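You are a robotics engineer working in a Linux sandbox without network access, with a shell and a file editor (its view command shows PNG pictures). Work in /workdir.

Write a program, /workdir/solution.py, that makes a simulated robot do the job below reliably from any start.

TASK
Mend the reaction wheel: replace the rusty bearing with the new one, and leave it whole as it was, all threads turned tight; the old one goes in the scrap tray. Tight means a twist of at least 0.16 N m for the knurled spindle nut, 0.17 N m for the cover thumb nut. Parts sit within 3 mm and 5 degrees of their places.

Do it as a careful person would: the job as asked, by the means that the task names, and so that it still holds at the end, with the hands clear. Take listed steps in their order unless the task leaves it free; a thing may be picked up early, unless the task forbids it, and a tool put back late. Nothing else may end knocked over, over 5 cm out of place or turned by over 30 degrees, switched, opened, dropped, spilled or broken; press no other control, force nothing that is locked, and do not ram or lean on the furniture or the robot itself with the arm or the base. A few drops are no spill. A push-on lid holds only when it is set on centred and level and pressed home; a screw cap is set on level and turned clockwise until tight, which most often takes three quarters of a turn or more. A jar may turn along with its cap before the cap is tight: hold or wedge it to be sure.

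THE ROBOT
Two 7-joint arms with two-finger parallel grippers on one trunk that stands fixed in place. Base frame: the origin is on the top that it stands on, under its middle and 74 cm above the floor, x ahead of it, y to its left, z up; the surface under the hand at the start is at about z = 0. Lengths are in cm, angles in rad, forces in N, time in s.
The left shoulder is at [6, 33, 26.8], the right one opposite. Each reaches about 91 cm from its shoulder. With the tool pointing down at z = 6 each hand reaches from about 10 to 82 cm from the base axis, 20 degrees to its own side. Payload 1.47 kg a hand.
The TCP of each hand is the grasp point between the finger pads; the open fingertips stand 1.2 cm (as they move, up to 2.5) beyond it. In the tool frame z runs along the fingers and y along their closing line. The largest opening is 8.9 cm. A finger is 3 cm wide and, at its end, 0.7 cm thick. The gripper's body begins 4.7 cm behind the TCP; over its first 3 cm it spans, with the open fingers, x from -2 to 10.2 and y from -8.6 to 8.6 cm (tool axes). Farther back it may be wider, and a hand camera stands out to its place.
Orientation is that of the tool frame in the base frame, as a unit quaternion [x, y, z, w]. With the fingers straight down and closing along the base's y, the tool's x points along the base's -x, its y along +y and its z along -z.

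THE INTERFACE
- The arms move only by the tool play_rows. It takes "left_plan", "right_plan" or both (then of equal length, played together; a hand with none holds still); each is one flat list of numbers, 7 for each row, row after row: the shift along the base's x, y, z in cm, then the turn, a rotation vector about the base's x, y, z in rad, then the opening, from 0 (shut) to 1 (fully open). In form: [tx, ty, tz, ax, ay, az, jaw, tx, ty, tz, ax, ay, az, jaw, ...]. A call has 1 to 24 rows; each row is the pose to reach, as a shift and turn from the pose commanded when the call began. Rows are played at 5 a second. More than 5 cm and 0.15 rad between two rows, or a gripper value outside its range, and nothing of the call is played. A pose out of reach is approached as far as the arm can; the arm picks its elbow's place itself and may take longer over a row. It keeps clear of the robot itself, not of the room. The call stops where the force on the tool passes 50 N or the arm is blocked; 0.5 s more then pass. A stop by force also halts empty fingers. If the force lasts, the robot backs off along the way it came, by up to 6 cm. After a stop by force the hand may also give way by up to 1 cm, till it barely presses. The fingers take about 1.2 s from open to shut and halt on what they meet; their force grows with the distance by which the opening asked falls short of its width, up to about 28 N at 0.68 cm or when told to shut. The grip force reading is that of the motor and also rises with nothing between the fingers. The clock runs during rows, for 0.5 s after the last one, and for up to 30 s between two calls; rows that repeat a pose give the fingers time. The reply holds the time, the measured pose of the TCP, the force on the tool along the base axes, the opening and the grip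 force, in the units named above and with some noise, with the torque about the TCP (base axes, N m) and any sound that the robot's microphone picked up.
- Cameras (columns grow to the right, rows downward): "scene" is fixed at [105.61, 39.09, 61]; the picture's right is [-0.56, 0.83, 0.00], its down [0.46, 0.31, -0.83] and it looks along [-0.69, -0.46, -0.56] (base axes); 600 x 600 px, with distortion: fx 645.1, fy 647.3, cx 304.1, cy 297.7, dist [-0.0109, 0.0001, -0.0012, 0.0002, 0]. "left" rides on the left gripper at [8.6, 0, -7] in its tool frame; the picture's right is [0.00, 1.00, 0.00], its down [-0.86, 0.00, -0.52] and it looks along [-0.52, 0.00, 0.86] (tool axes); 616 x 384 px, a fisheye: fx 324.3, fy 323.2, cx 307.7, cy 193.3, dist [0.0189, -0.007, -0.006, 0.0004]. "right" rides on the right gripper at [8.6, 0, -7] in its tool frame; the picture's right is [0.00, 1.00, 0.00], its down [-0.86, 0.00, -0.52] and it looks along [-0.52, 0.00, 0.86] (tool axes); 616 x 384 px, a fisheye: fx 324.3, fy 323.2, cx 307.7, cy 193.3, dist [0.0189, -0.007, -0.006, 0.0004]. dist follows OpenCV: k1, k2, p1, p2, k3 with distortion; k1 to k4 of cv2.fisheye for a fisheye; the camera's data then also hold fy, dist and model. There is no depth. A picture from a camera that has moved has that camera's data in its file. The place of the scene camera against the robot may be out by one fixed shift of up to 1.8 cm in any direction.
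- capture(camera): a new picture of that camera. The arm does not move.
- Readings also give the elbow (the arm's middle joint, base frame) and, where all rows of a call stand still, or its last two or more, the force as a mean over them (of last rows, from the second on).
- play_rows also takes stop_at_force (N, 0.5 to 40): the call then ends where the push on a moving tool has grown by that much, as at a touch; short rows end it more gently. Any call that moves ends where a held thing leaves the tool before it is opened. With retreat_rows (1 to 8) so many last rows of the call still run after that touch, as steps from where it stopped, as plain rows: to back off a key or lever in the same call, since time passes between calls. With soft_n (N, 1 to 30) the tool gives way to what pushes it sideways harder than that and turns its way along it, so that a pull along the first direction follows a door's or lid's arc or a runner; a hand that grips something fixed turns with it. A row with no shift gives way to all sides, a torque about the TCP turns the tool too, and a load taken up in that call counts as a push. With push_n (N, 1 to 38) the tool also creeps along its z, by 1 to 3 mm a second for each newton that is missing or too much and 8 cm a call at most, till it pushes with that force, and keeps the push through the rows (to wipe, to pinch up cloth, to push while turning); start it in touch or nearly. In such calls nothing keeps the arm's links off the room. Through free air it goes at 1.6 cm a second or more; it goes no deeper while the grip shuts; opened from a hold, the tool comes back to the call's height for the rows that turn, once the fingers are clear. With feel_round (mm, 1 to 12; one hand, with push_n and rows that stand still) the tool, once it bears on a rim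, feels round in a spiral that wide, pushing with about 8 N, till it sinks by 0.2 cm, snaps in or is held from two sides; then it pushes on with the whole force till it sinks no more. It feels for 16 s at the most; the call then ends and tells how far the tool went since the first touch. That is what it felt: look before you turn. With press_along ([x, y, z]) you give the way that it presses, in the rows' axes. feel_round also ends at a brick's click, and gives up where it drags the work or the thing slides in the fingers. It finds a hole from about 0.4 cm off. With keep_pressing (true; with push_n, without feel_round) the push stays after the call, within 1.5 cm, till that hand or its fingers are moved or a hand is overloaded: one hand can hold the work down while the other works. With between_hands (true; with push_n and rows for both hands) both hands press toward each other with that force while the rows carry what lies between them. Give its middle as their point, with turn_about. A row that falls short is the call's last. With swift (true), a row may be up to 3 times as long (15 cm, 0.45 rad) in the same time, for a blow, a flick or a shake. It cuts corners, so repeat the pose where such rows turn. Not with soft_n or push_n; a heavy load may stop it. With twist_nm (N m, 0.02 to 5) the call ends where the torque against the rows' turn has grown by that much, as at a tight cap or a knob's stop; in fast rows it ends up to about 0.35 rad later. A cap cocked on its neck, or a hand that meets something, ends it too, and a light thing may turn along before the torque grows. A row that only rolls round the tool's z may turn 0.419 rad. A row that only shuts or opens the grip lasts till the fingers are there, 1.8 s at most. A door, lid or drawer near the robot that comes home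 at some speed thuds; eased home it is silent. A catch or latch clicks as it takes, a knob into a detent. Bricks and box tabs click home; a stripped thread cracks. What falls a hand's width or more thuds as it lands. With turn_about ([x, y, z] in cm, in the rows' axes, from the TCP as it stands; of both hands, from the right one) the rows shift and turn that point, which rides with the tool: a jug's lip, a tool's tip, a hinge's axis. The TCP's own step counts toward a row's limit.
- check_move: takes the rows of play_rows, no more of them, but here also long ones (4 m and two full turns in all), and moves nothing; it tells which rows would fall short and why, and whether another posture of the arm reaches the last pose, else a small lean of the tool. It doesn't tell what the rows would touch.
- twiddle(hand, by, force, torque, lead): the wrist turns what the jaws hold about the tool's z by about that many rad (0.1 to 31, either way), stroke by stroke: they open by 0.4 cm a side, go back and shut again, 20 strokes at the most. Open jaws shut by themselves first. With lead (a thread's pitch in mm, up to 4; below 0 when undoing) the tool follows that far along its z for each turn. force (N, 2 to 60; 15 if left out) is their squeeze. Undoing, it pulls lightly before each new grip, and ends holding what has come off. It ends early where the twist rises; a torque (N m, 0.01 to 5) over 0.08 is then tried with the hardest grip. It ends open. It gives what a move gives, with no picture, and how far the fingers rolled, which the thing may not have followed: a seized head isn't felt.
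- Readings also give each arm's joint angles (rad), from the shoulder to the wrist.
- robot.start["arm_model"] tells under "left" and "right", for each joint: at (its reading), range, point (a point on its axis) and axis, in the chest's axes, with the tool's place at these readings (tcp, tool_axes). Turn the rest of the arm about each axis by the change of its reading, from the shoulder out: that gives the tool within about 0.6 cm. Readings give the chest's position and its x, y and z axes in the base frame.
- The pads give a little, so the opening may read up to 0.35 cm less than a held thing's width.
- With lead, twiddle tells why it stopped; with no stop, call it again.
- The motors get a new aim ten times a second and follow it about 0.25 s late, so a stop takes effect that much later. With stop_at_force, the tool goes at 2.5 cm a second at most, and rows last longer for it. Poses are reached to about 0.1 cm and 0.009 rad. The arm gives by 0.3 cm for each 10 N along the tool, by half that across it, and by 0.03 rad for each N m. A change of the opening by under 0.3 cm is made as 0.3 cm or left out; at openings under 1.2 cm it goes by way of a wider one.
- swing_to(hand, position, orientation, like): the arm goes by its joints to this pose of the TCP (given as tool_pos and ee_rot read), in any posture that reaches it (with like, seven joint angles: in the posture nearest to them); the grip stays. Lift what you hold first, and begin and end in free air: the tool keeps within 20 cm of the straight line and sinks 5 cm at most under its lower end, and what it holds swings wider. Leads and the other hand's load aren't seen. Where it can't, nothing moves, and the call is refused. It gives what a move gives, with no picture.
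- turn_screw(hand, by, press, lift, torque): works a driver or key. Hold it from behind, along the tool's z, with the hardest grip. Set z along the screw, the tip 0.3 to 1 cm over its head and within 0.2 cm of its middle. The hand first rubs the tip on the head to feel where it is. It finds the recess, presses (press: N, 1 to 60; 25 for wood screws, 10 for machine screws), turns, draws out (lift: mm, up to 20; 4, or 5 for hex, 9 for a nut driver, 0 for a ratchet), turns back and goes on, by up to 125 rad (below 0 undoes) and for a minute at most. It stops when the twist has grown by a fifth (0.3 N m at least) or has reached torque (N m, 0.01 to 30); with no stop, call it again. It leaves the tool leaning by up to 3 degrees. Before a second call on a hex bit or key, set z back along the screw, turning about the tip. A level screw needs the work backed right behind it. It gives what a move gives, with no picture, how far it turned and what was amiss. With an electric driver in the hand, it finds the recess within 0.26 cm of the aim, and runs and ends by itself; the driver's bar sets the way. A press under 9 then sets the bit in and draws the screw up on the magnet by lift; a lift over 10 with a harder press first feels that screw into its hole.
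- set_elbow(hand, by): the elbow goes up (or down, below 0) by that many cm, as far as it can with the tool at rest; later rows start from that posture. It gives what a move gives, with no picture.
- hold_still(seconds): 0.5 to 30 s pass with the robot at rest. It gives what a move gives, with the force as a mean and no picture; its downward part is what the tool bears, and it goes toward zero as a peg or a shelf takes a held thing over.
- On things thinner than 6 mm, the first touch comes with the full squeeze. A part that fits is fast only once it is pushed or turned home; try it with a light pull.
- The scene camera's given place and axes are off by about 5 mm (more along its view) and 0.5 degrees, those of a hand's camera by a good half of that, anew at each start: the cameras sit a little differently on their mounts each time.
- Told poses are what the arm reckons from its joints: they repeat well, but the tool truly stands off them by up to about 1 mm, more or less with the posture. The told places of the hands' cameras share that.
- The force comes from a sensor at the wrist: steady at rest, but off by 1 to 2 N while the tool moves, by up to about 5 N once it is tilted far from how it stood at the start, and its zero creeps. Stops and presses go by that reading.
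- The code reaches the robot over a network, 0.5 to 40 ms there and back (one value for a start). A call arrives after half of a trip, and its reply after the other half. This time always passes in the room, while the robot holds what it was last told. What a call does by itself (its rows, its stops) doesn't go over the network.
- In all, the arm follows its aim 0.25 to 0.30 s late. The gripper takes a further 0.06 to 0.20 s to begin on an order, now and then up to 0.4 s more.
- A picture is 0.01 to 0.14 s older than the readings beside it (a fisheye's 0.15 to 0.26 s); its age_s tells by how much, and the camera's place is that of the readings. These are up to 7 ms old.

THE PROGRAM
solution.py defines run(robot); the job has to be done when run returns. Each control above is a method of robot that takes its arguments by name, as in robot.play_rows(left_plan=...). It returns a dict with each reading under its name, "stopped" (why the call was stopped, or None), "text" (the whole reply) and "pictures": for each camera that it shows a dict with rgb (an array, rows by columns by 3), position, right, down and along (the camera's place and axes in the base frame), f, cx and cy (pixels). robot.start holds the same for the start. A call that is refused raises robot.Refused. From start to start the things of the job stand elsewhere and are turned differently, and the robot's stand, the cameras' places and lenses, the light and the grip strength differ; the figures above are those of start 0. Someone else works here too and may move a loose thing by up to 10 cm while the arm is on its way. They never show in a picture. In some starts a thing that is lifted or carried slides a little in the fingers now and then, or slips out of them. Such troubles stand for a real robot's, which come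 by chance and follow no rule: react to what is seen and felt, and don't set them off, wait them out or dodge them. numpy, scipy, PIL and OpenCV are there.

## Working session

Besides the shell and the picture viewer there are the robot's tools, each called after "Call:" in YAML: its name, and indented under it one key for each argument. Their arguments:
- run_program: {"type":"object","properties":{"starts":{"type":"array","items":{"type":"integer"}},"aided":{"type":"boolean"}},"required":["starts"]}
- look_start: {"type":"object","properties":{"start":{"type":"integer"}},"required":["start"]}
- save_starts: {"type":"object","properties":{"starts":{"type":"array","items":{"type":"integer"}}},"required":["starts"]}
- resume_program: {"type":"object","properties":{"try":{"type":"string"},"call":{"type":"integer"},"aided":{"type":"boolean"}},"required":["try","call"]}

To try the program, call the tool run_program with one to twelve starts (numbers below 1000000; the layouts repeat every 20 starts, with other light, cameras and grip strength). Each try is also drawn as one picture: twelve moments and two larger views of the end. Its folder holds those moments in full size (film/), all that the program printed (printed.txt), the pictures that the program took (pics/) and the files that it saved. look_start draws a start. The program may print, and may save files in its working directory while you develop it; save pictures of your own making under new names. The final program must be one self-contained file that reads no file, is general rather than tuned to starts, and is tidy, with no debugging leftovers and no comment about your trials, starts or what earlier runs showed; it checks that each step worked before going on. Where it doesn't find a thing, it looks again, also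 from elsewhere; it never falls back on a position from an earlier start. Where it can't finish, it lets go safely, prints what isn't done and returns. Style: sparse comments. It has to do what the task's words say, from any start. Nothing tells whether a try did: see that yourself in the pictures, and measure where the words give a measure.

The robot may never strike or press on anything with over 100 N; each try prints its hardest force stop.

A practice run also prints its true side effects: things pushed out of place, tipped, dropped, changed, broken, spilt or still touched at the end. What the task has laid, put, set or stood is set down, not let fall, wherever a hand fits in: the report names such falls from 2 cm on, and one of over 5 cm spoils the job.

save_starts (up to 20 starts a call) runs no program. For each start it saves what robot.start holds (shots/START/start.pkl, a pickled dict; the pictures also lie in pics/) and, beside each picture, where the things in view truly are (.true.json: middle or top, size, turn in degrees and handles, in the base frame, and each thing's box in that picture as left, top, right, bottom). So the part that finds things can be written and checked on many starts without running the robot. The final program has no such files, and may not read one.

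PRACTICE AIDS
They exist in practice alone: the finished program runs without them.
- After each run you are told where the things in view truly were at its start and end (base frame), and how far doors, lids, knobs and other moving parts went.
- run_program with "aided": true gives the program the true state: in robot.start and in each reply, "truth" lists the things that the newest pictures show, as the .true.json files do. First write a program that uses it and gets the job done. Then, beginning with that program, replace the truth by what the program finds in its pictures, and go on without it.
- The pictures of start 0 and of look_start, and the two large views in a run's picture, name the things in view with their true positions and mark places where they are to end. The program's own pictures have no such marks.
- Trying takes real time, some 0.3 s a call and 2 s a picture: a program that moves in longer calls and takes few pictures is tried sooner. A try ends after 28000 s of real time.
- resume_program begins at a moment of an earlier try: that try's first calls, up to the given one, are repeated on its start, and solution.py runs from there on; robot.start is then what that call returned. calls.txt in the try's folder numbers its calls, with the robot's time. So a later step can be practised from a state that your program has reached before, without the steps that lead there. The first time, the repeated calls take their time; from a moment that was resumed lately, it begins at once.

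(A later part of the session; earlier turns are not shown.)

```bash
cd /workdir && sed -n 300,550p src/g_job.py
```

```text
    def best_grip(self, part, arms):
        """The pose at which to take a part, its width between the fingers, and their opening on the way down."""
        without = [part, "wheel"] if part.seated else [part]
        for grips, width, play in kinds_of_grip(part):
            options = [(cost + 12 * (arm is not self.main) + 5 * sum(map(pose.resembles, self.failed_grips)), arm, pose)
                       for arm in arms for cost, pose in grips(part, arm.azimuth(part.centre)) if pose.lowest_tip(width) > 0]
            with contextlib.suppress(OutOfReach):
                return self.best_pose(options, width + play, without, 0.05), width, width + play
        raise OutOfReach(f"the {part.name} lies so that the hand cannot take it")

    def pick_up(self, part, arms):
        for _ in range(4):
            pose, width, opening = self.best_grip(part, arms)
            self.travel(pose.raised(HOVER))
            if not part.standing:
                break
            self.open_hand(max(opening, 7.0))
            believed, ears = at(part.place, 0), bearing_of(part.axes[:, 0])
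            shots = [self.look()]
            if not (self.sight(part, shots, believed, 1.5) or self.sight(part, shots, believed, 13)):
                self.search(part)
                continue
            part.place = at(part.place, 0)
            swing = wrap(bearing_of(part.axes[:, 0]) - ears, PI) * part.keyed
            if gap(part.place, believed) < 1.2 and abs(swing) < 0.15:
                pose = Pose(part.place + about_z(swing) @ (pose.place - believed), pose.heading + swing, pose.lean)
                break
        else:
            raise Trouble(f"the {part.name} does not stay where it is seen")
        self.open_hand(opening)
        self.come_down(pose, part, width)
        self.close_on(part, width)
        self.lift(part)

    def come_down(self, pose, part, width):
        """Brings the open fingers down round a part. Where they stop a little short, they centre it and go on."""
        arm, z = self.arm, pose.place[2]
        arm.settle(pose.raised(2.8 if part.tilt < 0.1 else 3.8), 0.06)
        if not arm.feel_to(z, 7, 0.45):
            return
        if arm.pose.place[2] < z + 0.6 and not part.seated:
            arm.play([arm.pose] * 2, [0, width + 0.3])
            arm.feel_to(z, 5)
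            return
        arm.feel_to(arm.pose.place[2] + 3, 20, 0.5)
        if not part.seated:
            self.lost.add(part)
            self.failed_grips.append(pose)
        raise Trouble(f"the fingers met something at the {part.name}")

    def check_grip(self, part, width):
        if abs(self.arm.width - width) > 0.35:
            self.open_hand(max(self.arm.width, width) + 0.6)
            self.lost.add(part)
            raise Trouble(f"the fingers missed the {part.name}")

    def close_on(self, part, width):
        arm, free_force = self.arm, self.arm.force
        arm.play([arm.pose] * 2, [0, 0])
        self.check_grip(part, width)
        arm.load = Load(part, width).note(arm, part.place, part.axes)
        if part.seated and norm((arm.force - free_force)[:2]) > 3:
            self.give_way()

    def lift(self, part):
        """Draws the held part straight up, off its pin if it sits on one."""
        arm = self.arm
        on_wheel = self.room.over_plate(part.centre)
        top = arm.pose.place[2] + on_wheel * max(part.entry_z + 0.6 - part.centre[2] + part.height / 2, 0.0)
        for _ in range(5):
            if arm.pose.place[2] > top - 0.05 or not arm.feel_to(top, 14, 0.4):
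                break
            self.give_way()
        else:
            raise Trouble(f"the {part.name} sticks")
        part.seated = False
        arm.go(arm.pose.raised(1.2 if on_wheel else 3.4), 1.7)

    def give_way(self):
        """Moves sideways with whatever pushes on the held part."""
        arm = self.arm
        shift = np.clip(0.015 * at(arm.pause(), 0), -0.15, 0.15)
        arm.go(Pose(arm.pose.place + shift, arm.pose.heading, arm.pose.lean))

    def check_load(self):
        """Measures how the held part has slid or turned in the fingers. Returns whether it was seen."""
        arm, load, part = self.arm, self.arm.load, self.arm.load.part
        shots = [self.look()]
        place, axes = arm.place + arm.axes @ load.offset, arm.axes @ load.axes
        if part.pitch and self.something_fell:
            on_head = fit_held(shots, part, part.body, *part.flipped(place, axes))
            if shows_underside(shots, part, on_head):
                load.note(arm, on_head.place, on_head.axes)
                return True
        fit = with_ears(shots, part, fit_held(shots, part, part.shape, place, axes), 0.4)
        if fit is None or fit.support < 0.35:
            return False
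        offset = (fit.place - arm.place) @ arm.axes
        if norm(fit.axes[:, 2] - axes[:, 2]) > 0.035:
            load.note(arm, fit.place, fit.axes)
        else:
            twist = wrap(fit.yaw - bearing_of(axes[:, 0]))
            load.offset = np.where(np.abs(offset - load.offset) > (0.2, np.inf, 0.2), offset, load.offset)
            load.axes = load.axes @ about_z(twist)
        return True

    def free_spots(self, part, arms, best_radius):
        """Places on bare table for a part: roomy, near the wheel, and with nothing to be carried over on the way."""
        room, points = self.room, self.table.points(0.0)
        space = np.min([o.distance(points) for o in room.obstacles([part])]
                       + [self.table.away(spot) - 4 for spot in [room.tray, *self.taken_spots]], axis=0)
        space = np.minimum(space, self.table_room) - part.radius
        score = np.minimum(space, 5.5) - 0.15 * self.table.away(room.wheel) - 50 * (space < 1.5)
        for arm in arms:
            radius = self.table.away(arm.shoulder)
            score -= 30 * np.maximum(0.3 - (points[..., 0] - arm.shoulder[0]) / (radius + 1), 0)
            score -= 0.5 * np.maximum(np.abs(radius - best_radius[0]) - best_radius[1], 0) + 50 * (np.abs(radius - 44) > 24)
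        for tall in ROBOT_BLOCKS + [room.leaflet] * bool(room.leaflet):
            score -= 0.4 * np.maximum(13 - tall.distance(points + 10 * UP), 0)
        ways = points - room.wheel
        for other in [p for p in room.parts if p is not part and p.place is not None and not p.seated]:
            share = np.clip(ways @ (other.place - room.wheel) / ((ways ** 2).sum(-1) + 1), 0, 1)
            passing = np.linalg.norm(room.wheel + ways * share[..., None] - at(other.place, 0), axis=-1)
            score -= 3 * (passing < part.radius + other.radius + 1)
        return [at(xy, 0) for xy, _ in self.table.peaks(score, 5, 8, -20)]

    def put_aside(self, part, arms=None):
        """Lays a part on a free bit of table that the given arms can reach."""
        self.hold(part)
        arm, load = self.arm, self.arm.load
        lean, z = load.resting()
        options = []
        for rank, spot in enumerate(self.free_spots(part, arms or {arm, self.main}, (50, 6) if lean > 0.6 else (43, 15))):
            for roll in np.arange(-1.8, 1.9, 0.3):
                pose = load.pose_for(at(spot, z), arm.azimuth(spot) + roll, lean)
                top_inward = -(pose.axes @ load.axes[:, 2]) @ ray(arm.azimuth(spot))
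                options.append((0.7 * rank + 3 * top_inward, arm, pose))
        pose = self.best_pose(options, load.width + 2.2)
        spot = pose.place + pose.axes @ load.offset
        self.travel(pose.raised(3.6))
        if abs(load.lean) < 0.75:
            self.check_load()
            lean, z = load.resting()
        self.lay_down(load.pose_for(at(spot, z), pose.heading, lean), at(spot, z), 1.6)
        self.check_laid(part)

    def check_laid(self, part):
        self.straighten()
        if part.tilt < 0.3 and self.sight(part, [self.look()], part.place, 2.0):
            part.place = at(part.place, 0)
        elif not self.look_closely(part):
            self.search(part)

    def lay_down(self, pose, spot, spread):
        arm, part = self.arm, self.arm.load.part
        arm.go(pose.at_height(arm.pose.place[2]))
        early = arm.feel_to(pose.place[2] + 0.7, 5, 0.45)
        if early and arm.pose.place[2] > pose.place[2] + 1.1:
            arm.go(pose.raised(5.0), 2)
            self.taken_spots.append(spot)
            raise Trouble(f"something lies where the {part.name} was to go")
        if not arm.feel_to(pose.place[2] - 0.8, 3.5, 0.17):
            arm.go(pose.raised(5.0), 2)
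            self.taken_spots.append(spot)
            raise Trouble(f"nothing bears the {part.name} there")
        part.place, part.axes = spot, pose.axes @ arm.load.axes
        self.let_go(spread)

    def let_go(self, spread):
        arm = self.arm
        arm.load = None
        arm.set_opening(min(arm.width + spread, Arm.OPEN))
        arm.play([arm.pose.raised(z) for z in (0.6, 2, 4, HOVER - 1, HOVER, HOVER, HOVER)])

    def hold(self, part, arms=None):
        """Gets the part into a hand, from wherever it is."""
        if not self.arm.load:
            if part in self.lost:
                self.search(part)
            if part.seated and part.pitch:
                self.use(self.main)
                self.unscrew(part)
            else:
                self.pick_up(part, arms or self.arms)
        if part.large and abs(self.arm.load.lean) > 2:
            self.pass_over(part)

    def hold_well(self, part, arm):
        """Gets the part squarely into this hand, laying it down and taking it afresh as often as that needs."""
        for _ in range(7):
            try:
                self.hold(part, [arm])
            except OutOfReach:
                self.hold(part)
            if self.arm is arm and not arm.load.askew:
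                return
            self.put_aside(part, {self.arm, arm})
        raise Trouble(f"the {part.name} cannot be taken upright")

    def scrap(self, part):
        """Lays the part in the tray, with whichever hand reaches that."""
        room = self.room
        if not self.arm.load:
            self.tray_pose(self.arms, Load(part))
        try:
            self.hold_well(part, self.arm)
        except OutOfReach:
            if self.arm.load or part in self.lost or not room.in_tray(part.centre):
                raise
            return
        arm, load = self.arm, self.arm.load
        for _ in range(4):
            try:
                pose = self.tray_pose([arm], load)
            except OutOfReach:
                self.put_aside(part, self.arms)
                raise
            self.travel(pose.raised(HOVER + 3 * arm.in_range(pose.raised(HOVER + 3))))
            believed, believed_yaw = room.tray, room.tray_yaw
            found = spot_tray([self.look()], believed, 14)
            if not found:
                self.find_tray()
                continue
            room.tray, room.tray_yaw = found
            if gap(room.tray, believed) < 1.5 and abs(wrap(room.tray_yaw - believed_yaw, PI)) < 0.2:
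                break
        else:
            raise Trouble("the tray does not stay where it is seen")
        pose = self.tray_pose([arm], load)
        self.travel(pose.raised(4.0))
        self.lay_down(pose, at(pose.place + pose.axes @ load.offset, TRAY_FLOOR), 0.9)
        self.check_tray(part, [self.look()])

    def tray_pose(self, arms, load):
        options, leans = [], (0, 0.2, 0.35, 0.5, -0.2, -0.35)
        for arm, x, y, roll, lean in itertools.product(arms, (0, -2.5, 2.5), (0, -1, 1), np.arange(-2.1, 2.2, 0.3), leans):
            spot = self.room.tray + about_z(self.room.tray_yaw) @ (x, y, TRAY_FLOOR + load.part.radius * abs(math.sin(lean)))
            cost = 0.3 * abs(x) + abs(y) + 8 * abs(lean) + 12 * (arm is not self.main)
            options.append((cost, arm, load.pose_for(spot, arm.azimuth(spot) + roll, load.lean + lean)))
        return self.best_pose(options, load.part.width + 0.9, least=0.15)

    def check_tray(self, part, shots):
        room = self.room
        for again in (False, True):
            shots = self.views_over(room.tray, 17, (-1.2, 1.2), 64) if again else shots
            if shots:
                room.tray, room.tray_yaw = spot_tray(shots, room.tray, 14) or (room.tray, room.tray_yaw)
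                if self.sight(part, shots, room.tray, 6, [TRAY_FLOOR]) and room.in_tray(part.place):
                    return
        self.lost.add(part)
```

```bash
cd /workdir && cat src/e_arm.py src/f_room.py
```

```text
LEANS = (-0.5, 0.9)


class Pose:
    """A tool pose: the TCP, the camera side's direction (not wrapped), and a lean of the fingers that way."""

    def __init__(self, place, heading, lean=0.0):
        self.place, self.heading, self.lean = np.array(place, float), float(heading), float(lean)

    @property
    def axes(self):
        return about_z(self.heading) @ turn([0, -self.lean, 0]) @ np.diag([1.0, -1.0, -1.0])

    def raised(self, by):
        return Pose(self.place + by * UP, self.heading, self.lean)

    def at_height(self, z):
        return Pose(at(self.place, z), self.heading, self.lean)

    def rolled_to(self, heading):
        return Pose(self.place, heading, self.lean)

    def shifted(self, aside=0.0, ahead=0.0):
        return Pose(self.place + self.axes @ (aside, 0, ahead), self.heading, self.lean)

    def lowest_tip(self, width):
        return self.place[2] - finger_reach(width) * math.cos(self.lean) - 1.5 * abs(math.sin(self.lean))

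    def resembles(self, other):
        return abs(self.heading - other.heading) < 0.5 and abs(self.lean - other.lean) < 0.1 and gap(self.place, other.place) < 2

    def toward(self, other, step=4.0, swing=0.13, pivot=None):
        """Rows from here to the other pose: straight, or curving round a pivot."""
        a, b = (np.array([*p.place, p.heading, p.lean]) for p in (self, other))
        length, angle = norm(b[:3] - a[:3]), norm(b[3:] - a[3:])
        if pivot is not None:
            for q in a, b:
                q[:2] = gap(q, pivot), bearing_of(q[:2] - pivot[:2])
            length = norm([b[0] - a[0], max(a[0], b[0]) * (b[1] - a[1]), b[2] - a[2]])
        count = max(1, math.ceil(max(length / step, angle / swing) - 1e-6))
        rows = [a + (b - a) * (i + 1) / count for i in range(count)]
        return [Pose(q[:3] if pivot is None else at(pivot + q[0] * ray(q[1]), q[2]), q[3], q[4]) for q in rows]


def plain_grip(part, heading, lean, slant):
    """Holds the part by its axis at a slant to it, with the fingertips as deep as without a slant."""
    tip, own = finger_reach(part.width), Pose(UP, heading, lean - slant).axes
    rise = part.grip - tip + tip * math.cos(slant) + 1.4 * abs(math.sin(slant))
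    back = (rise - part.height + 0.4) * math.tan(slant)
    return Pose(part.centre - (rise - part.height / 2) * own[:, 2] - back * own[:, 0], heading, lean)


def tumbled_grip(part, heading, width, turning=False):
    """Holds a small part that lies on its side or its head; `turning` leaves room for a quarter turn."""
    now, then = (part.height - part.waist, part.radius) if part.on_head else (part.radius, part.waist)
    deep, aside, leans = now - 0.2, 0.0, np.array(LEANS)
    if turning:
        deep, aside = np.linalg.solve(np.c_[np.cos(leans), -np.sin(leans)], (now - 0.15, then) - 1.5 * np.abs(np.sin(leans)))
    return Pose(part.place + part.waist * part.axes[:, 2], heading, leans[0] * turning).shifted(aside, deep - finger_reach(width))


def headings_along(line, azimuth):
    return [azimuth + wrap(bearing_of(line) - azimuth, PI) + k * PI for k in (-1, 0, 1)]


def side_grips(part, azimuth):
    """(cost, pose) for the ways to take a part across its axis."""
    up, headings = part.axes[:, 2] * (-1 if part.on_head else 1), list(azimuth + np.arange(-2.1, 2.2, 0.3))
    if up[2] < 0.999:
        headings += headings_along(up, azimuth)
    if part.keyed:
        headings += headings_along(part.axes[:, 0], azimuth)
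    for heading in headings:
        skew, along = abs(up @ ray(heading + PI / 2)), math.atan2(-up @ ray(heading), up[2])
        if skew > 0.17:
            continue
        cost = 10 * skew + 3 * (part.keyed and abs(part.axes[:, 0] @ ray(heading + PI / 2)) > 0.02)
        if part.tilt > 0.7 and not part.large:
            for aside in 0, -1.1, 1.1:
                yield cost + 6 + 2 * abs(aside), tumbled_grip(part, heading, part.width).shifted(aside)
            if along < 0 or part.on_head:
                yield cost, tumbled_grip(part, heading, part.width, True)
            continue
        loose = itertools.product((0, 0.2, 0.35, 0.5, 0.7, -0.2, -0.35), (0, -0.9, 0.9))
        for slant, aside in [(0, 0)] if part.seated or part.on_head else loose:
            if LEANS[0] < along + slant < LEANS[1]:
                yield (cost + 4 * bool(slant or aside) + 4 * abs(slant) + 2 * abs(aside),
                       plain_grip(part, heading, along + slant, slant).shifted(aside))


def end_grips(part, azimuth):
    """(cost, pose) for the ways to take a small part that lies on its side by its two ends."""
    middle = (part.height / 2 - part.waist) * part.axes[:, 2]
    for heading, aside in itertools.product(headings_along(np.cross(UP, part.axes[:, 2]), azimuth), (0, -0.9, 0.9)):
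        pose = tumbled_grip(part, heading, part.height).shifted(aside)
        yield 2 * abs(aside), Pose(pose.place + middle, heading)


def kinds_of_grip(part):
    """(grips, the part's width between the fingers, their play on the way down), the best kind first."""
    if part.large and part.tilt > 1.2:
        return [(side_grips, part.ring_width, 0.6)] if part.on_head and part.ring_width else []
    across = [(side_grips, part.width, play) for play in ((2.2, 1.0) if part.standing else (1.2, 0.7))]
    return across + [(end_grips, part.height, 1.0)] if abs(part.axes[2, 2]) < 0.3 else across


class Load:
    """A held part and its pose in the tool frame."""

    def __init__(self, part, width=None):
        self.part, self.width = part, width or part.width
        self.offset, self.axes = part.grip * UP, np.diag([1.0, -1.0, -1.0])

    def note(self, arm, place, axes):
        """Takes over a pose in the room, squared up and centred as the pads leave it."""
        centre, axes = (place + axes[:, 2] * self.part.height / 2 - arm.place) @ arm.axes, arm.axes.T @ axes
        up = axes[:, 2] * ((0, 1, 0) if abs(axes[1, 2]) > 0.7 else (1, 0, 1))
        up /= norm(up)
        self.offset, self.axes = centre * (1, 0, 1) - up * self.part.height / 2, turn(np.cross(axes[:, 2], up)) @ axes
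        return self

    @property
    def lean(self):
        """The lean of the tool at which the part is level; a quarter turn where it is held by its ends."""
        lean = PI / 2 if abs(self.axes[1, 2]) > 0.7 else math.atan2(self.axes[0, 2], -self.axes[2, 2])
        return lean if abs(lean) > 0.02 else 0.0

    @property
    def askew(self):
        return abs(self.lean) > 0.06 or abs(self.offset[0]) > 0.4

    def resting(self):
        """The lean at which to lay the part down, as near to upright as can be, and its underside's height then."""
        part = self.part
        for quarters, z in ((0, 0.0), (1, part.radius), (-1, part.radius), (2, part.height)):
            lean = wrap(self.lean - quarters * PI / 2)
            if LEANS[0] - 0.1 < lean < LEANS[1] + 0.25 or part.large:
                break
        return float(np.clip(lean, *LEANS)), z

    def pose_for(self, place, heading, lean=None):
        pose = Pose(place, heading, self.lean if lean is None else lean)
        pose.place = pose.place - pose.axes @ self.offset
        return pose

    def heading_for(self, yaw):
        return yaw - bearing_of(Pose(UP, 0, self.lean).axes @ self.axes[:, 0])


class Arm:
    OPEN = 8.88

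    def __init__(self, robot, name):
        self.robot, self.name = robot, name
        self.side = 1 if name == "left" else -1
        self.shoulder = np.array([6.0, 33.0 * self.side, 26.8])
        self.mount, self.calibrated = np.zeros(6), False
        self.opening, self.load = self.OPEN, None
        self.read(robot.start)
        self.aim_at_reading()

    def read(self, reply):
        def value(key):
            return reply[f"{self.name}_{key}"]

        self.place, self.axes = np.array(value("tool_pos")), Rotation.from_quat(value("ee_rot")).as_matrix()
        self.force = np.array(reply.get(f"{self.name}_mean force", value("wrist_force")))
        self.width, self.elbow = value("grip_width"), np.array(value("elbow"))
        self.roll = self.side * value("joint angles")[6]

    def aim_at_reading(self):
        guess = self.azimuth(self.place) + self.roll
        heading = guess + wrap(bearing_of(self.axes[:, 1]) + PI / 2 - guess)
        self.pose = Pose(self.place, heading, math.atan2(self.axes[:, 2] @ ray(heading), -self.axes[2, 2]))
        self.aim_place, self.aim_axes = self.place, self.axes

    def azimuth(self, point):
        return bearing_of(np.asarray(point)[:2] - self.shoulder[:2])

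    def roll_for(self, pose):
        return pose.heading - self.azimuth(pose.place)

    def polar(self, radius, azimuth, z, roll=0.0):
        return Pose(at(self.shoulder + radius * ray(azimuth), z), azimuth + roll)

    def wrist(self, pose):
        fingers, out = pose.axes[:, 2], ray(self.azimuth(pose.place))
        return pose.place - 24.7 * fingers - 7.6 * (out - (out @ fingers) * fingers)

    def in_range(self, pose):
        wrist = self.wrist(pose) - self.shoulder
        clear_of_other = gap(pose.place, self.shoulder * (1, -1, 1)) > 19
        return 10.3 < norm(wrist) < 62.5 and norm(wrist[:2]) > 7.5 and wrist @ ray(self.azimuth(pose.place)) > 4 and clear_of_other

    def forearm(self, pose):
        """Points along the forearm, with the elbow taken to stand high."""
        wrist = self.wrist(pose)
        way = wrist - self.shoulder
        span = min(norm(way), 64.0)
        rise = math.acos(np.clip((29.8 ** 2 + span ** 2 - 35.1 ** 2) / (2 * 29.8 * span), -1, 1))
        rise += math.atan2(way[2], math.hypot(way[0], way[1]))
        elbow = self.shoulder + 29.8 * (math.cos(rise) * ray(bearing_of(way)) + math.sin(rise) * UP)
        return wrist + (elbow - wrist) * np.array([[0.0], [0.2], [0.4], [0.7]])

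    def plan(self, poses, openings):
        rows, before = [], np.zeros(3)
        for pose, opening in zip(poses, openings):
            swing = rotvec(pose.axes @ self.aim_axes.T)
            other_way = swing * (1 - 2 * PI / max(norm(swing), 1e-9))
            before = min(swing, other_way, key=lambda v: norm(v - before)) if norm(swing) > 0.1 else swing
            rows += [*(pose.place - self.aim_place), *before, min(opening / self.OPEN, 1.0)]
        return [float(v) for v in rows]

    def can_follow(self, poses):
        poses = poses[::-1][::len(poses) // 20 + 1][::-1]
        try:
            reply = self.robot.check_move(**{f"{self.name}_plan": self.plan(poses, [self.opening] * len(poses))})
        except self.robot.Refused:
            return False
        return "fall short" not in reply["text"]

    def play(self, poses, openings=None, **options):
        """Goes through the poses. Returns whether a stop that the options asked for ended it."""
        openings = openings or [self.opening] * len(poses)
        for i in range(0, len(poses), 24):
            rows = slice(i, i + 24)
            reply = self.robot.play_rows(**{f"{self.name}_plan": self.plan(poses[rows], openings[rows])}, **options)
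            if self.played(reply, poses[rows], openings[rows][-1], "push_n" in options):
                return True
        return False

    def played(self, reply, poses, opening, pressed=False):
        start, stop = self.pose, reply["stopped"] or ""
        fell_short = "out of reach" in reply["text"]
        self.read(reply)
        self.opening = opening
        if "on the row's line" in stop:
            way = poses[-1].place - start.place
            place = start.place + way * ((self.place - start.place) @ way) / (way @ way)
            self.pose = Pose(place, start.heading, start.lean)
            self.aim_place = place
        elif stop or fell_short or pressed:
            self.aim_at_reading()
        else:
            self.pose = poses[-1]
            self.aim_place, self.aim_axes = self.pose.place, self.pose.axes
        if self.load and ("left the tool" in stop or self.width < self.load.width - 1.0):
            part, self.load = self.load.part, None
            part.place, part.axes, part.seated = at(self.place, 0), np.eye(3), False
            raise Slipped(f"the {part.name} slipped out of the fingers")
        if "passed its limit" in stop or "blocked" in stop:
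            raise Trouble(f"the {self.name} arm met something")
        if fell_short:
            raise OutOfReach(f"the {self.name} arm fell short")
        return bool(stop)

    def go(self, pose, step=4.0, rest=0):
        self.play(self.pose.toward(pose, step) + [pose] * rest)

    def settle(self, pose, within=0.055):
        """Goes to the pose and trims away what the readings show to be left over."""
        self.go(pose, 2.5, rest=1)
        for _ in range(5):
            miss, twist = pose.place - self.place, rotvec(pose.axes @ self.axes.T)
            if norm(miss * (1, 1, 0.4)) < within and norm(twist) < 0.007:
                break
            self.aim_place, self.aim_axes = self.aim_place - 0.7 * miss, turn(-0.7 * twist) @ self.aim_axes
            self.play([pose, pose])

    def feel_to(self, z, force, step=0.2):
        """Moves straight up or down to a height; returns whether it met resistance first."""
        return self.play(self.pose.toward(self.pose.at_height(z), step), stop_at_force=force)

    def set_opening(self, opening):
        self.play([self.pose], [opening])

    def twist(self, by, torque, pitch):
        """Turns what lies between the fingers clockwise. Returns whether it stood still under the torque."""
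        reply = self.robot.twiddle(hand=self.name, by=by, force=60, torque=torque, lead=10 * pitch)
        self.read(reply)
        self.aim_at_reading()
        self.opening = self.width
        return "rose to the torque" in (reply["stopped"] or "") and abs(float(reply["fingers rolled"])) < 0.08

    def pause(self):
        self.read(self.robot.hold_still(seconds=0.5))
        return self.force

    def look(self):
        self.pause()
        picture = self.robot.capture(camera=self.name)["pictures"][self.name]
        return Shot(picture, self.place, self.axes, self.width, self.mount)

    def tend_elbow(self, goal):
        """Keeps the elbow high, except for a goal so near the shoulder that it is reached only with the elbow out."""
        by = 25 * (self.elbow[2] < self.forearm(self.pose)[-1, 2] - 6)
        if norm(self.wrist(goal) - self.shoulder) < 13.2:
            by = self.shoulder[2] - 3 - self.elbow[2] if gap(self.place, goal.place) < 3 else by
        if abs(by) > 2:
            with contextlib.suppress(self.robot.Refused):
                self.read(self.robot.set_elbow(hand=self.name, by=by))


def play_together(robot, paths):
    count = max(map(len, paths.values()))
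    for i in range(0, count, 24):
        rows = {arm: (path + path[-1:] * (count - len(path)))[i:i + 24] for arm, path in paths.items()}
        reply = robot.play_rows(**{f"{arm.name}_plan": arm.plan(poses, [arm.opening] * 24) for arm, poses in rows.items()})
        for arm in rows:
            arm.read(reply)
            arm.aim_at_reading()
        for arm, poses in rows.items():
            arm.played(reply, poses, arm.opening)


class Block:
    """An upright box with rounded corners that stands on the table; with `wall`, a hollow one."""

    def __init__(self, centre, top, radius=0.0, half=(0.0, 0.0), yaw=0.0, wall=np.inf):
        self.centre, self.frame = at(centre, 0), about_z(yaw)
        self.top, self.radius, self.half, self.wall = top, radius, half, wall

    def distance(self, points):
        x, y, z = np.moveaxis((points - self.centre) @ self.frame, -1, 0)
        side = beyond(np.abs(x) - self.half[0], np.abs(y) - self.half[1]) - self.radius
        return beyond(np.maximum(side, -side - self.wall), z - self.top)


STAND_BAR = Block((0, 0), 11, 1.0, (7, 1.5))
ROBOT_BLOCKS = [STAND_BAR, Block((0, 0), 8, 4.8), Block((-3, 0), 70, 1.8, (3, 0)),
                *(Block((6, 33 * s), top, radius) for s in EITHER for top, radius in ((3, 6.5), (32, 4.8)))]


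def hand_balls(width):
    """Balls (x, y, z, radius) in the tool frame that fill the hand."""
    half, tip = width / 2, finger_reach(width)
    finger = [(x, half + 0.45, tip - 0.55, 0.6) for x in (-0.9, 0, 0.9)]
    finger += [(x, half + 0.7, tip - 2.2, 0.95) for x in (-0.7, 0.7)]
    finger += [(0, half + 1.2, tip - 4.5, 1.7), (0, half + 1.9, -5.8, 2.2)]
    body = [(0, 0, -7.2, 2.6), (8.3, 0, -7.3, 2.7), (8.6, 0, -9.5, 2.8), (5, 0, -12, 2.5),
            (0, 0, -11.5, 4.6), (0, 0, -17, 5.5), (0, 0, -23, 5.5)]
    return np.array([(x, s * y, z, r) for x, y, z, r in finger for s in EITHER] + body)


class Room:
    """What is known to stand on the table."""

    def __init__(self, parts):
        self.parts = parts
        self.wheel, self.wheel_yaw, self.tray, self.tray_yaw, self.leaflet = None, 0.0, None, 0.0, None

    def wheel_blocks(self):
        if self.wheel is None:
            return []
        studs = [self.wheel + s * STUD_SPAN * ray(self.wheel_yaw) for s in EITHER]
        return [Block(self.wheel, 1.0, 0, (9, 6.5), self.wheel_yaw), Block(self.wheel, 5.2, 5.4, wall=0.45),
                Block(self.wheel, 2.9, 3.1), Block(self.wheel, 7.3, 0.6), *(Block(stud, 6.8, 0.4) for stud in studs),
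                *(Block(stud, 5.2, 0, (1.4, 1.1), self.wheel_yaw) for stud in studs)]

    def over_plate(self, point):
        return self.wheel_blocks()[0].distance(at(point, 0)) < 0

    @staticmethod
    def part_blocks(part):
        if part.tilt > 0.15:
            return [Block(part.centre, part.centre[2] + part.radius * math.sin(part.tilt) + 0.7, part.radius + 0.2)]
        z = part.place[2]
        ears = [Block(part.place, z + 0.37, 0, EAR[1], bearing_of(part.axes[:, 0]))] * part.keyed
        return ears + [Block(part.place, z + top, radius) for _, _, radius, _, top in part.body.solids]

    def obstacles(self, without=()):
        """`without` may name parts, blocks, and "wheel" for the wheel with all that sits on it."""
        found = ROBOT_BLOCKS + ([self.leaflet] if self.leaflet else [])
        if "wheel" not in without:
            found += self.wheel_blocks()
        if self.tray is not None:
            found += [Block(self.tray, TRAY[2], 0, (TRAY[0] / 2, TRAY[1] / 2), self.tray_yaw, 0.3)]
        for part in self.parts:
            if part.place is not None and part not in without and not (part.seated and "wheel" in without):
                found += self.part_blocks(part)
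        return [o for o in found if o not in without]

    def in_tray(self, place):
        return (np.abs((place - self.tray) @ about_z(self.tray_yaw))[:2] < np.array(TRAY[:2]) / 2 - 1.0).all()

    def clearances(self, arm, poses, width, without=()):
        """The gap between the hand with its load and the nearest obstacle, for each pose."""
        balls = hand_balls(width)
        if arm.load:
            part, without = arm.load.part, [*without, arm.load.part]
            rim = [at((part.radius - 0.4) * k * ray(a), 0.4) for a in np.arange(16) * PI / 8 for k in (0.5, 1)]
            balls = np.vstack([balls, np.c_[arm.load.offset + np.array(rim) @ arm.load.axes.T, [0.4] * len(rim)]])
        points = np.array([pose.place + balls[:, :3] @ pose.axes.T for pose in poses])
        forearms, obstacles = np.array([arm.forearm(pose) for pose in poses]), self.obstacles(without)
        return np.min([(o.distance(points) - balls[:, 3]).min(1) for o in obstacles]
                      + [o.distance(forearms).min(1) - 5.5 for o in obstacles if o not in ROBOT_BLOCKS], axis=0)

    def ways(self, arm, start, goal):
        """(cost, stops, pivot) for ways up, across and down; the hand rolls as it goes, or at one of some places."""
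        def carried(pose, place):
            return Pose(place, arm.azimuth(place) + arm.roll_for(pose), pose.lean)

        for lift, sloped, pivot in itertools.product((0, 2.5, 5, 9, 15, 24), (False, True), (None, arm.shoulder)):
            a, b = (p.raised(lift) if sloped else p.at_height(max(start.place[2], goal.place[2]) + lift) for p in (start, goal))
            cost, z = lift + 2 * sloped + 0.3 * (pivot is not None), min(a.place[2], b.place[2])
            yield cost, [start, a, b, goal], pivot
            places = [(0.6, a.place), (0.6, b.place), (3, at(self.wheel, z))]
            places += [(5, a.place + 10 * ray(angle)) for angle in np.arange(6) * PI / 3]
            for extra, place in places:
                yield cost + extra, [start, a, carried(a, place), carried(b, place), b, goal], pivot

    def lowered(self, arm, rows, without):
        """The rows sunk toward the height of their lower end, wherever there is room under the load."""
        rows = [arm.pose, *rows]
        heights = np.array([row.place[2] for row in rows])
        lows = heights.copy()
        for z in np.arange(min(heights[0], heights[-1]), heights.max(), 0.8)[::-1]:
            poses = [row.at_height(z) for row in rows]
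            free = (self.clearances(arm, poses, arm.width, without) > 1.8) & list(map(arm.in_range, poses))
            lows = np.where(ndimage.minimum_filter1d(free, 3) & (lows < z + 0.81), np.minimum(z, lows), lows)
        lows[[0, -1]] = heights[[0, -1]]
        apart = np.abs(np.arange(len(rows)) - np.arange(len(rows))[:, None])
        return [row.at_height(z) for row, z in zip(rows, np.minimum((lows - 3.0 * apart).max(1), heights))][1:]

    def route(self, arm, goal, without=()):
        """Rows that take the hand to the goal, as low as is safe; or None."""
        start = arm.pose
        width = arm.width if arm.load else arm.opening
        ends = self.clearances(arm, [start, goal], width, without)
        refusals = 0
        for _, stops, pivot in sorted(self.ways(arm, start, goal), key=lambda way: way[0]):
            legs = [(p, q) for p, q in zip(stops, stops[1:])
                    if norm(q.place - p.place) + abs(q.heading - p.heading) + abs(q.lean - p.lean) > 1e-6]
            fine = [start] + [r for p, q in legs for r in p.toward(q, 1.5, 0.15, pivot)]
            needed = np.full(len(fine), 1.5)
            for end, margin in zip((start, goal), ends):
                near = np.array([gap(p.place, end.place) < 3 for p in fine])
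                needed[near] = np.minimum(needed[near], margin - 0.2)
            between = [p for p in fine if min(norm(p.place - start.place), norm(p.place - goal.place)) > 2]
            if arm.in_range(start) and arm.in_range(goal) and not all(map(arm.in_range, between[::2])):
                continue
            if (self.clearances(arm, fine, width, without) < needed).any():
                continue
            rows = [start] * (not legs)
            for p, q in legs:
                rolling = norm(q.place - p.place) + abs(q.lean) + abs(p.lean) < 1e-6 and not arm.load
                rows += [p] * (rolling and not rows)
                rows += p.toward(q, 3.4 if arm.load else 4.2, 0.4 if rolling else 0.13, pivot) + [q]
            for choice in [self.lowered(arm, rows, without)] * bool(arm.load) + [rows]:
                if arm.can_follow(choice):
                    return choice
            refusals += 1
            if refusals > 7:
                break
        return None
```

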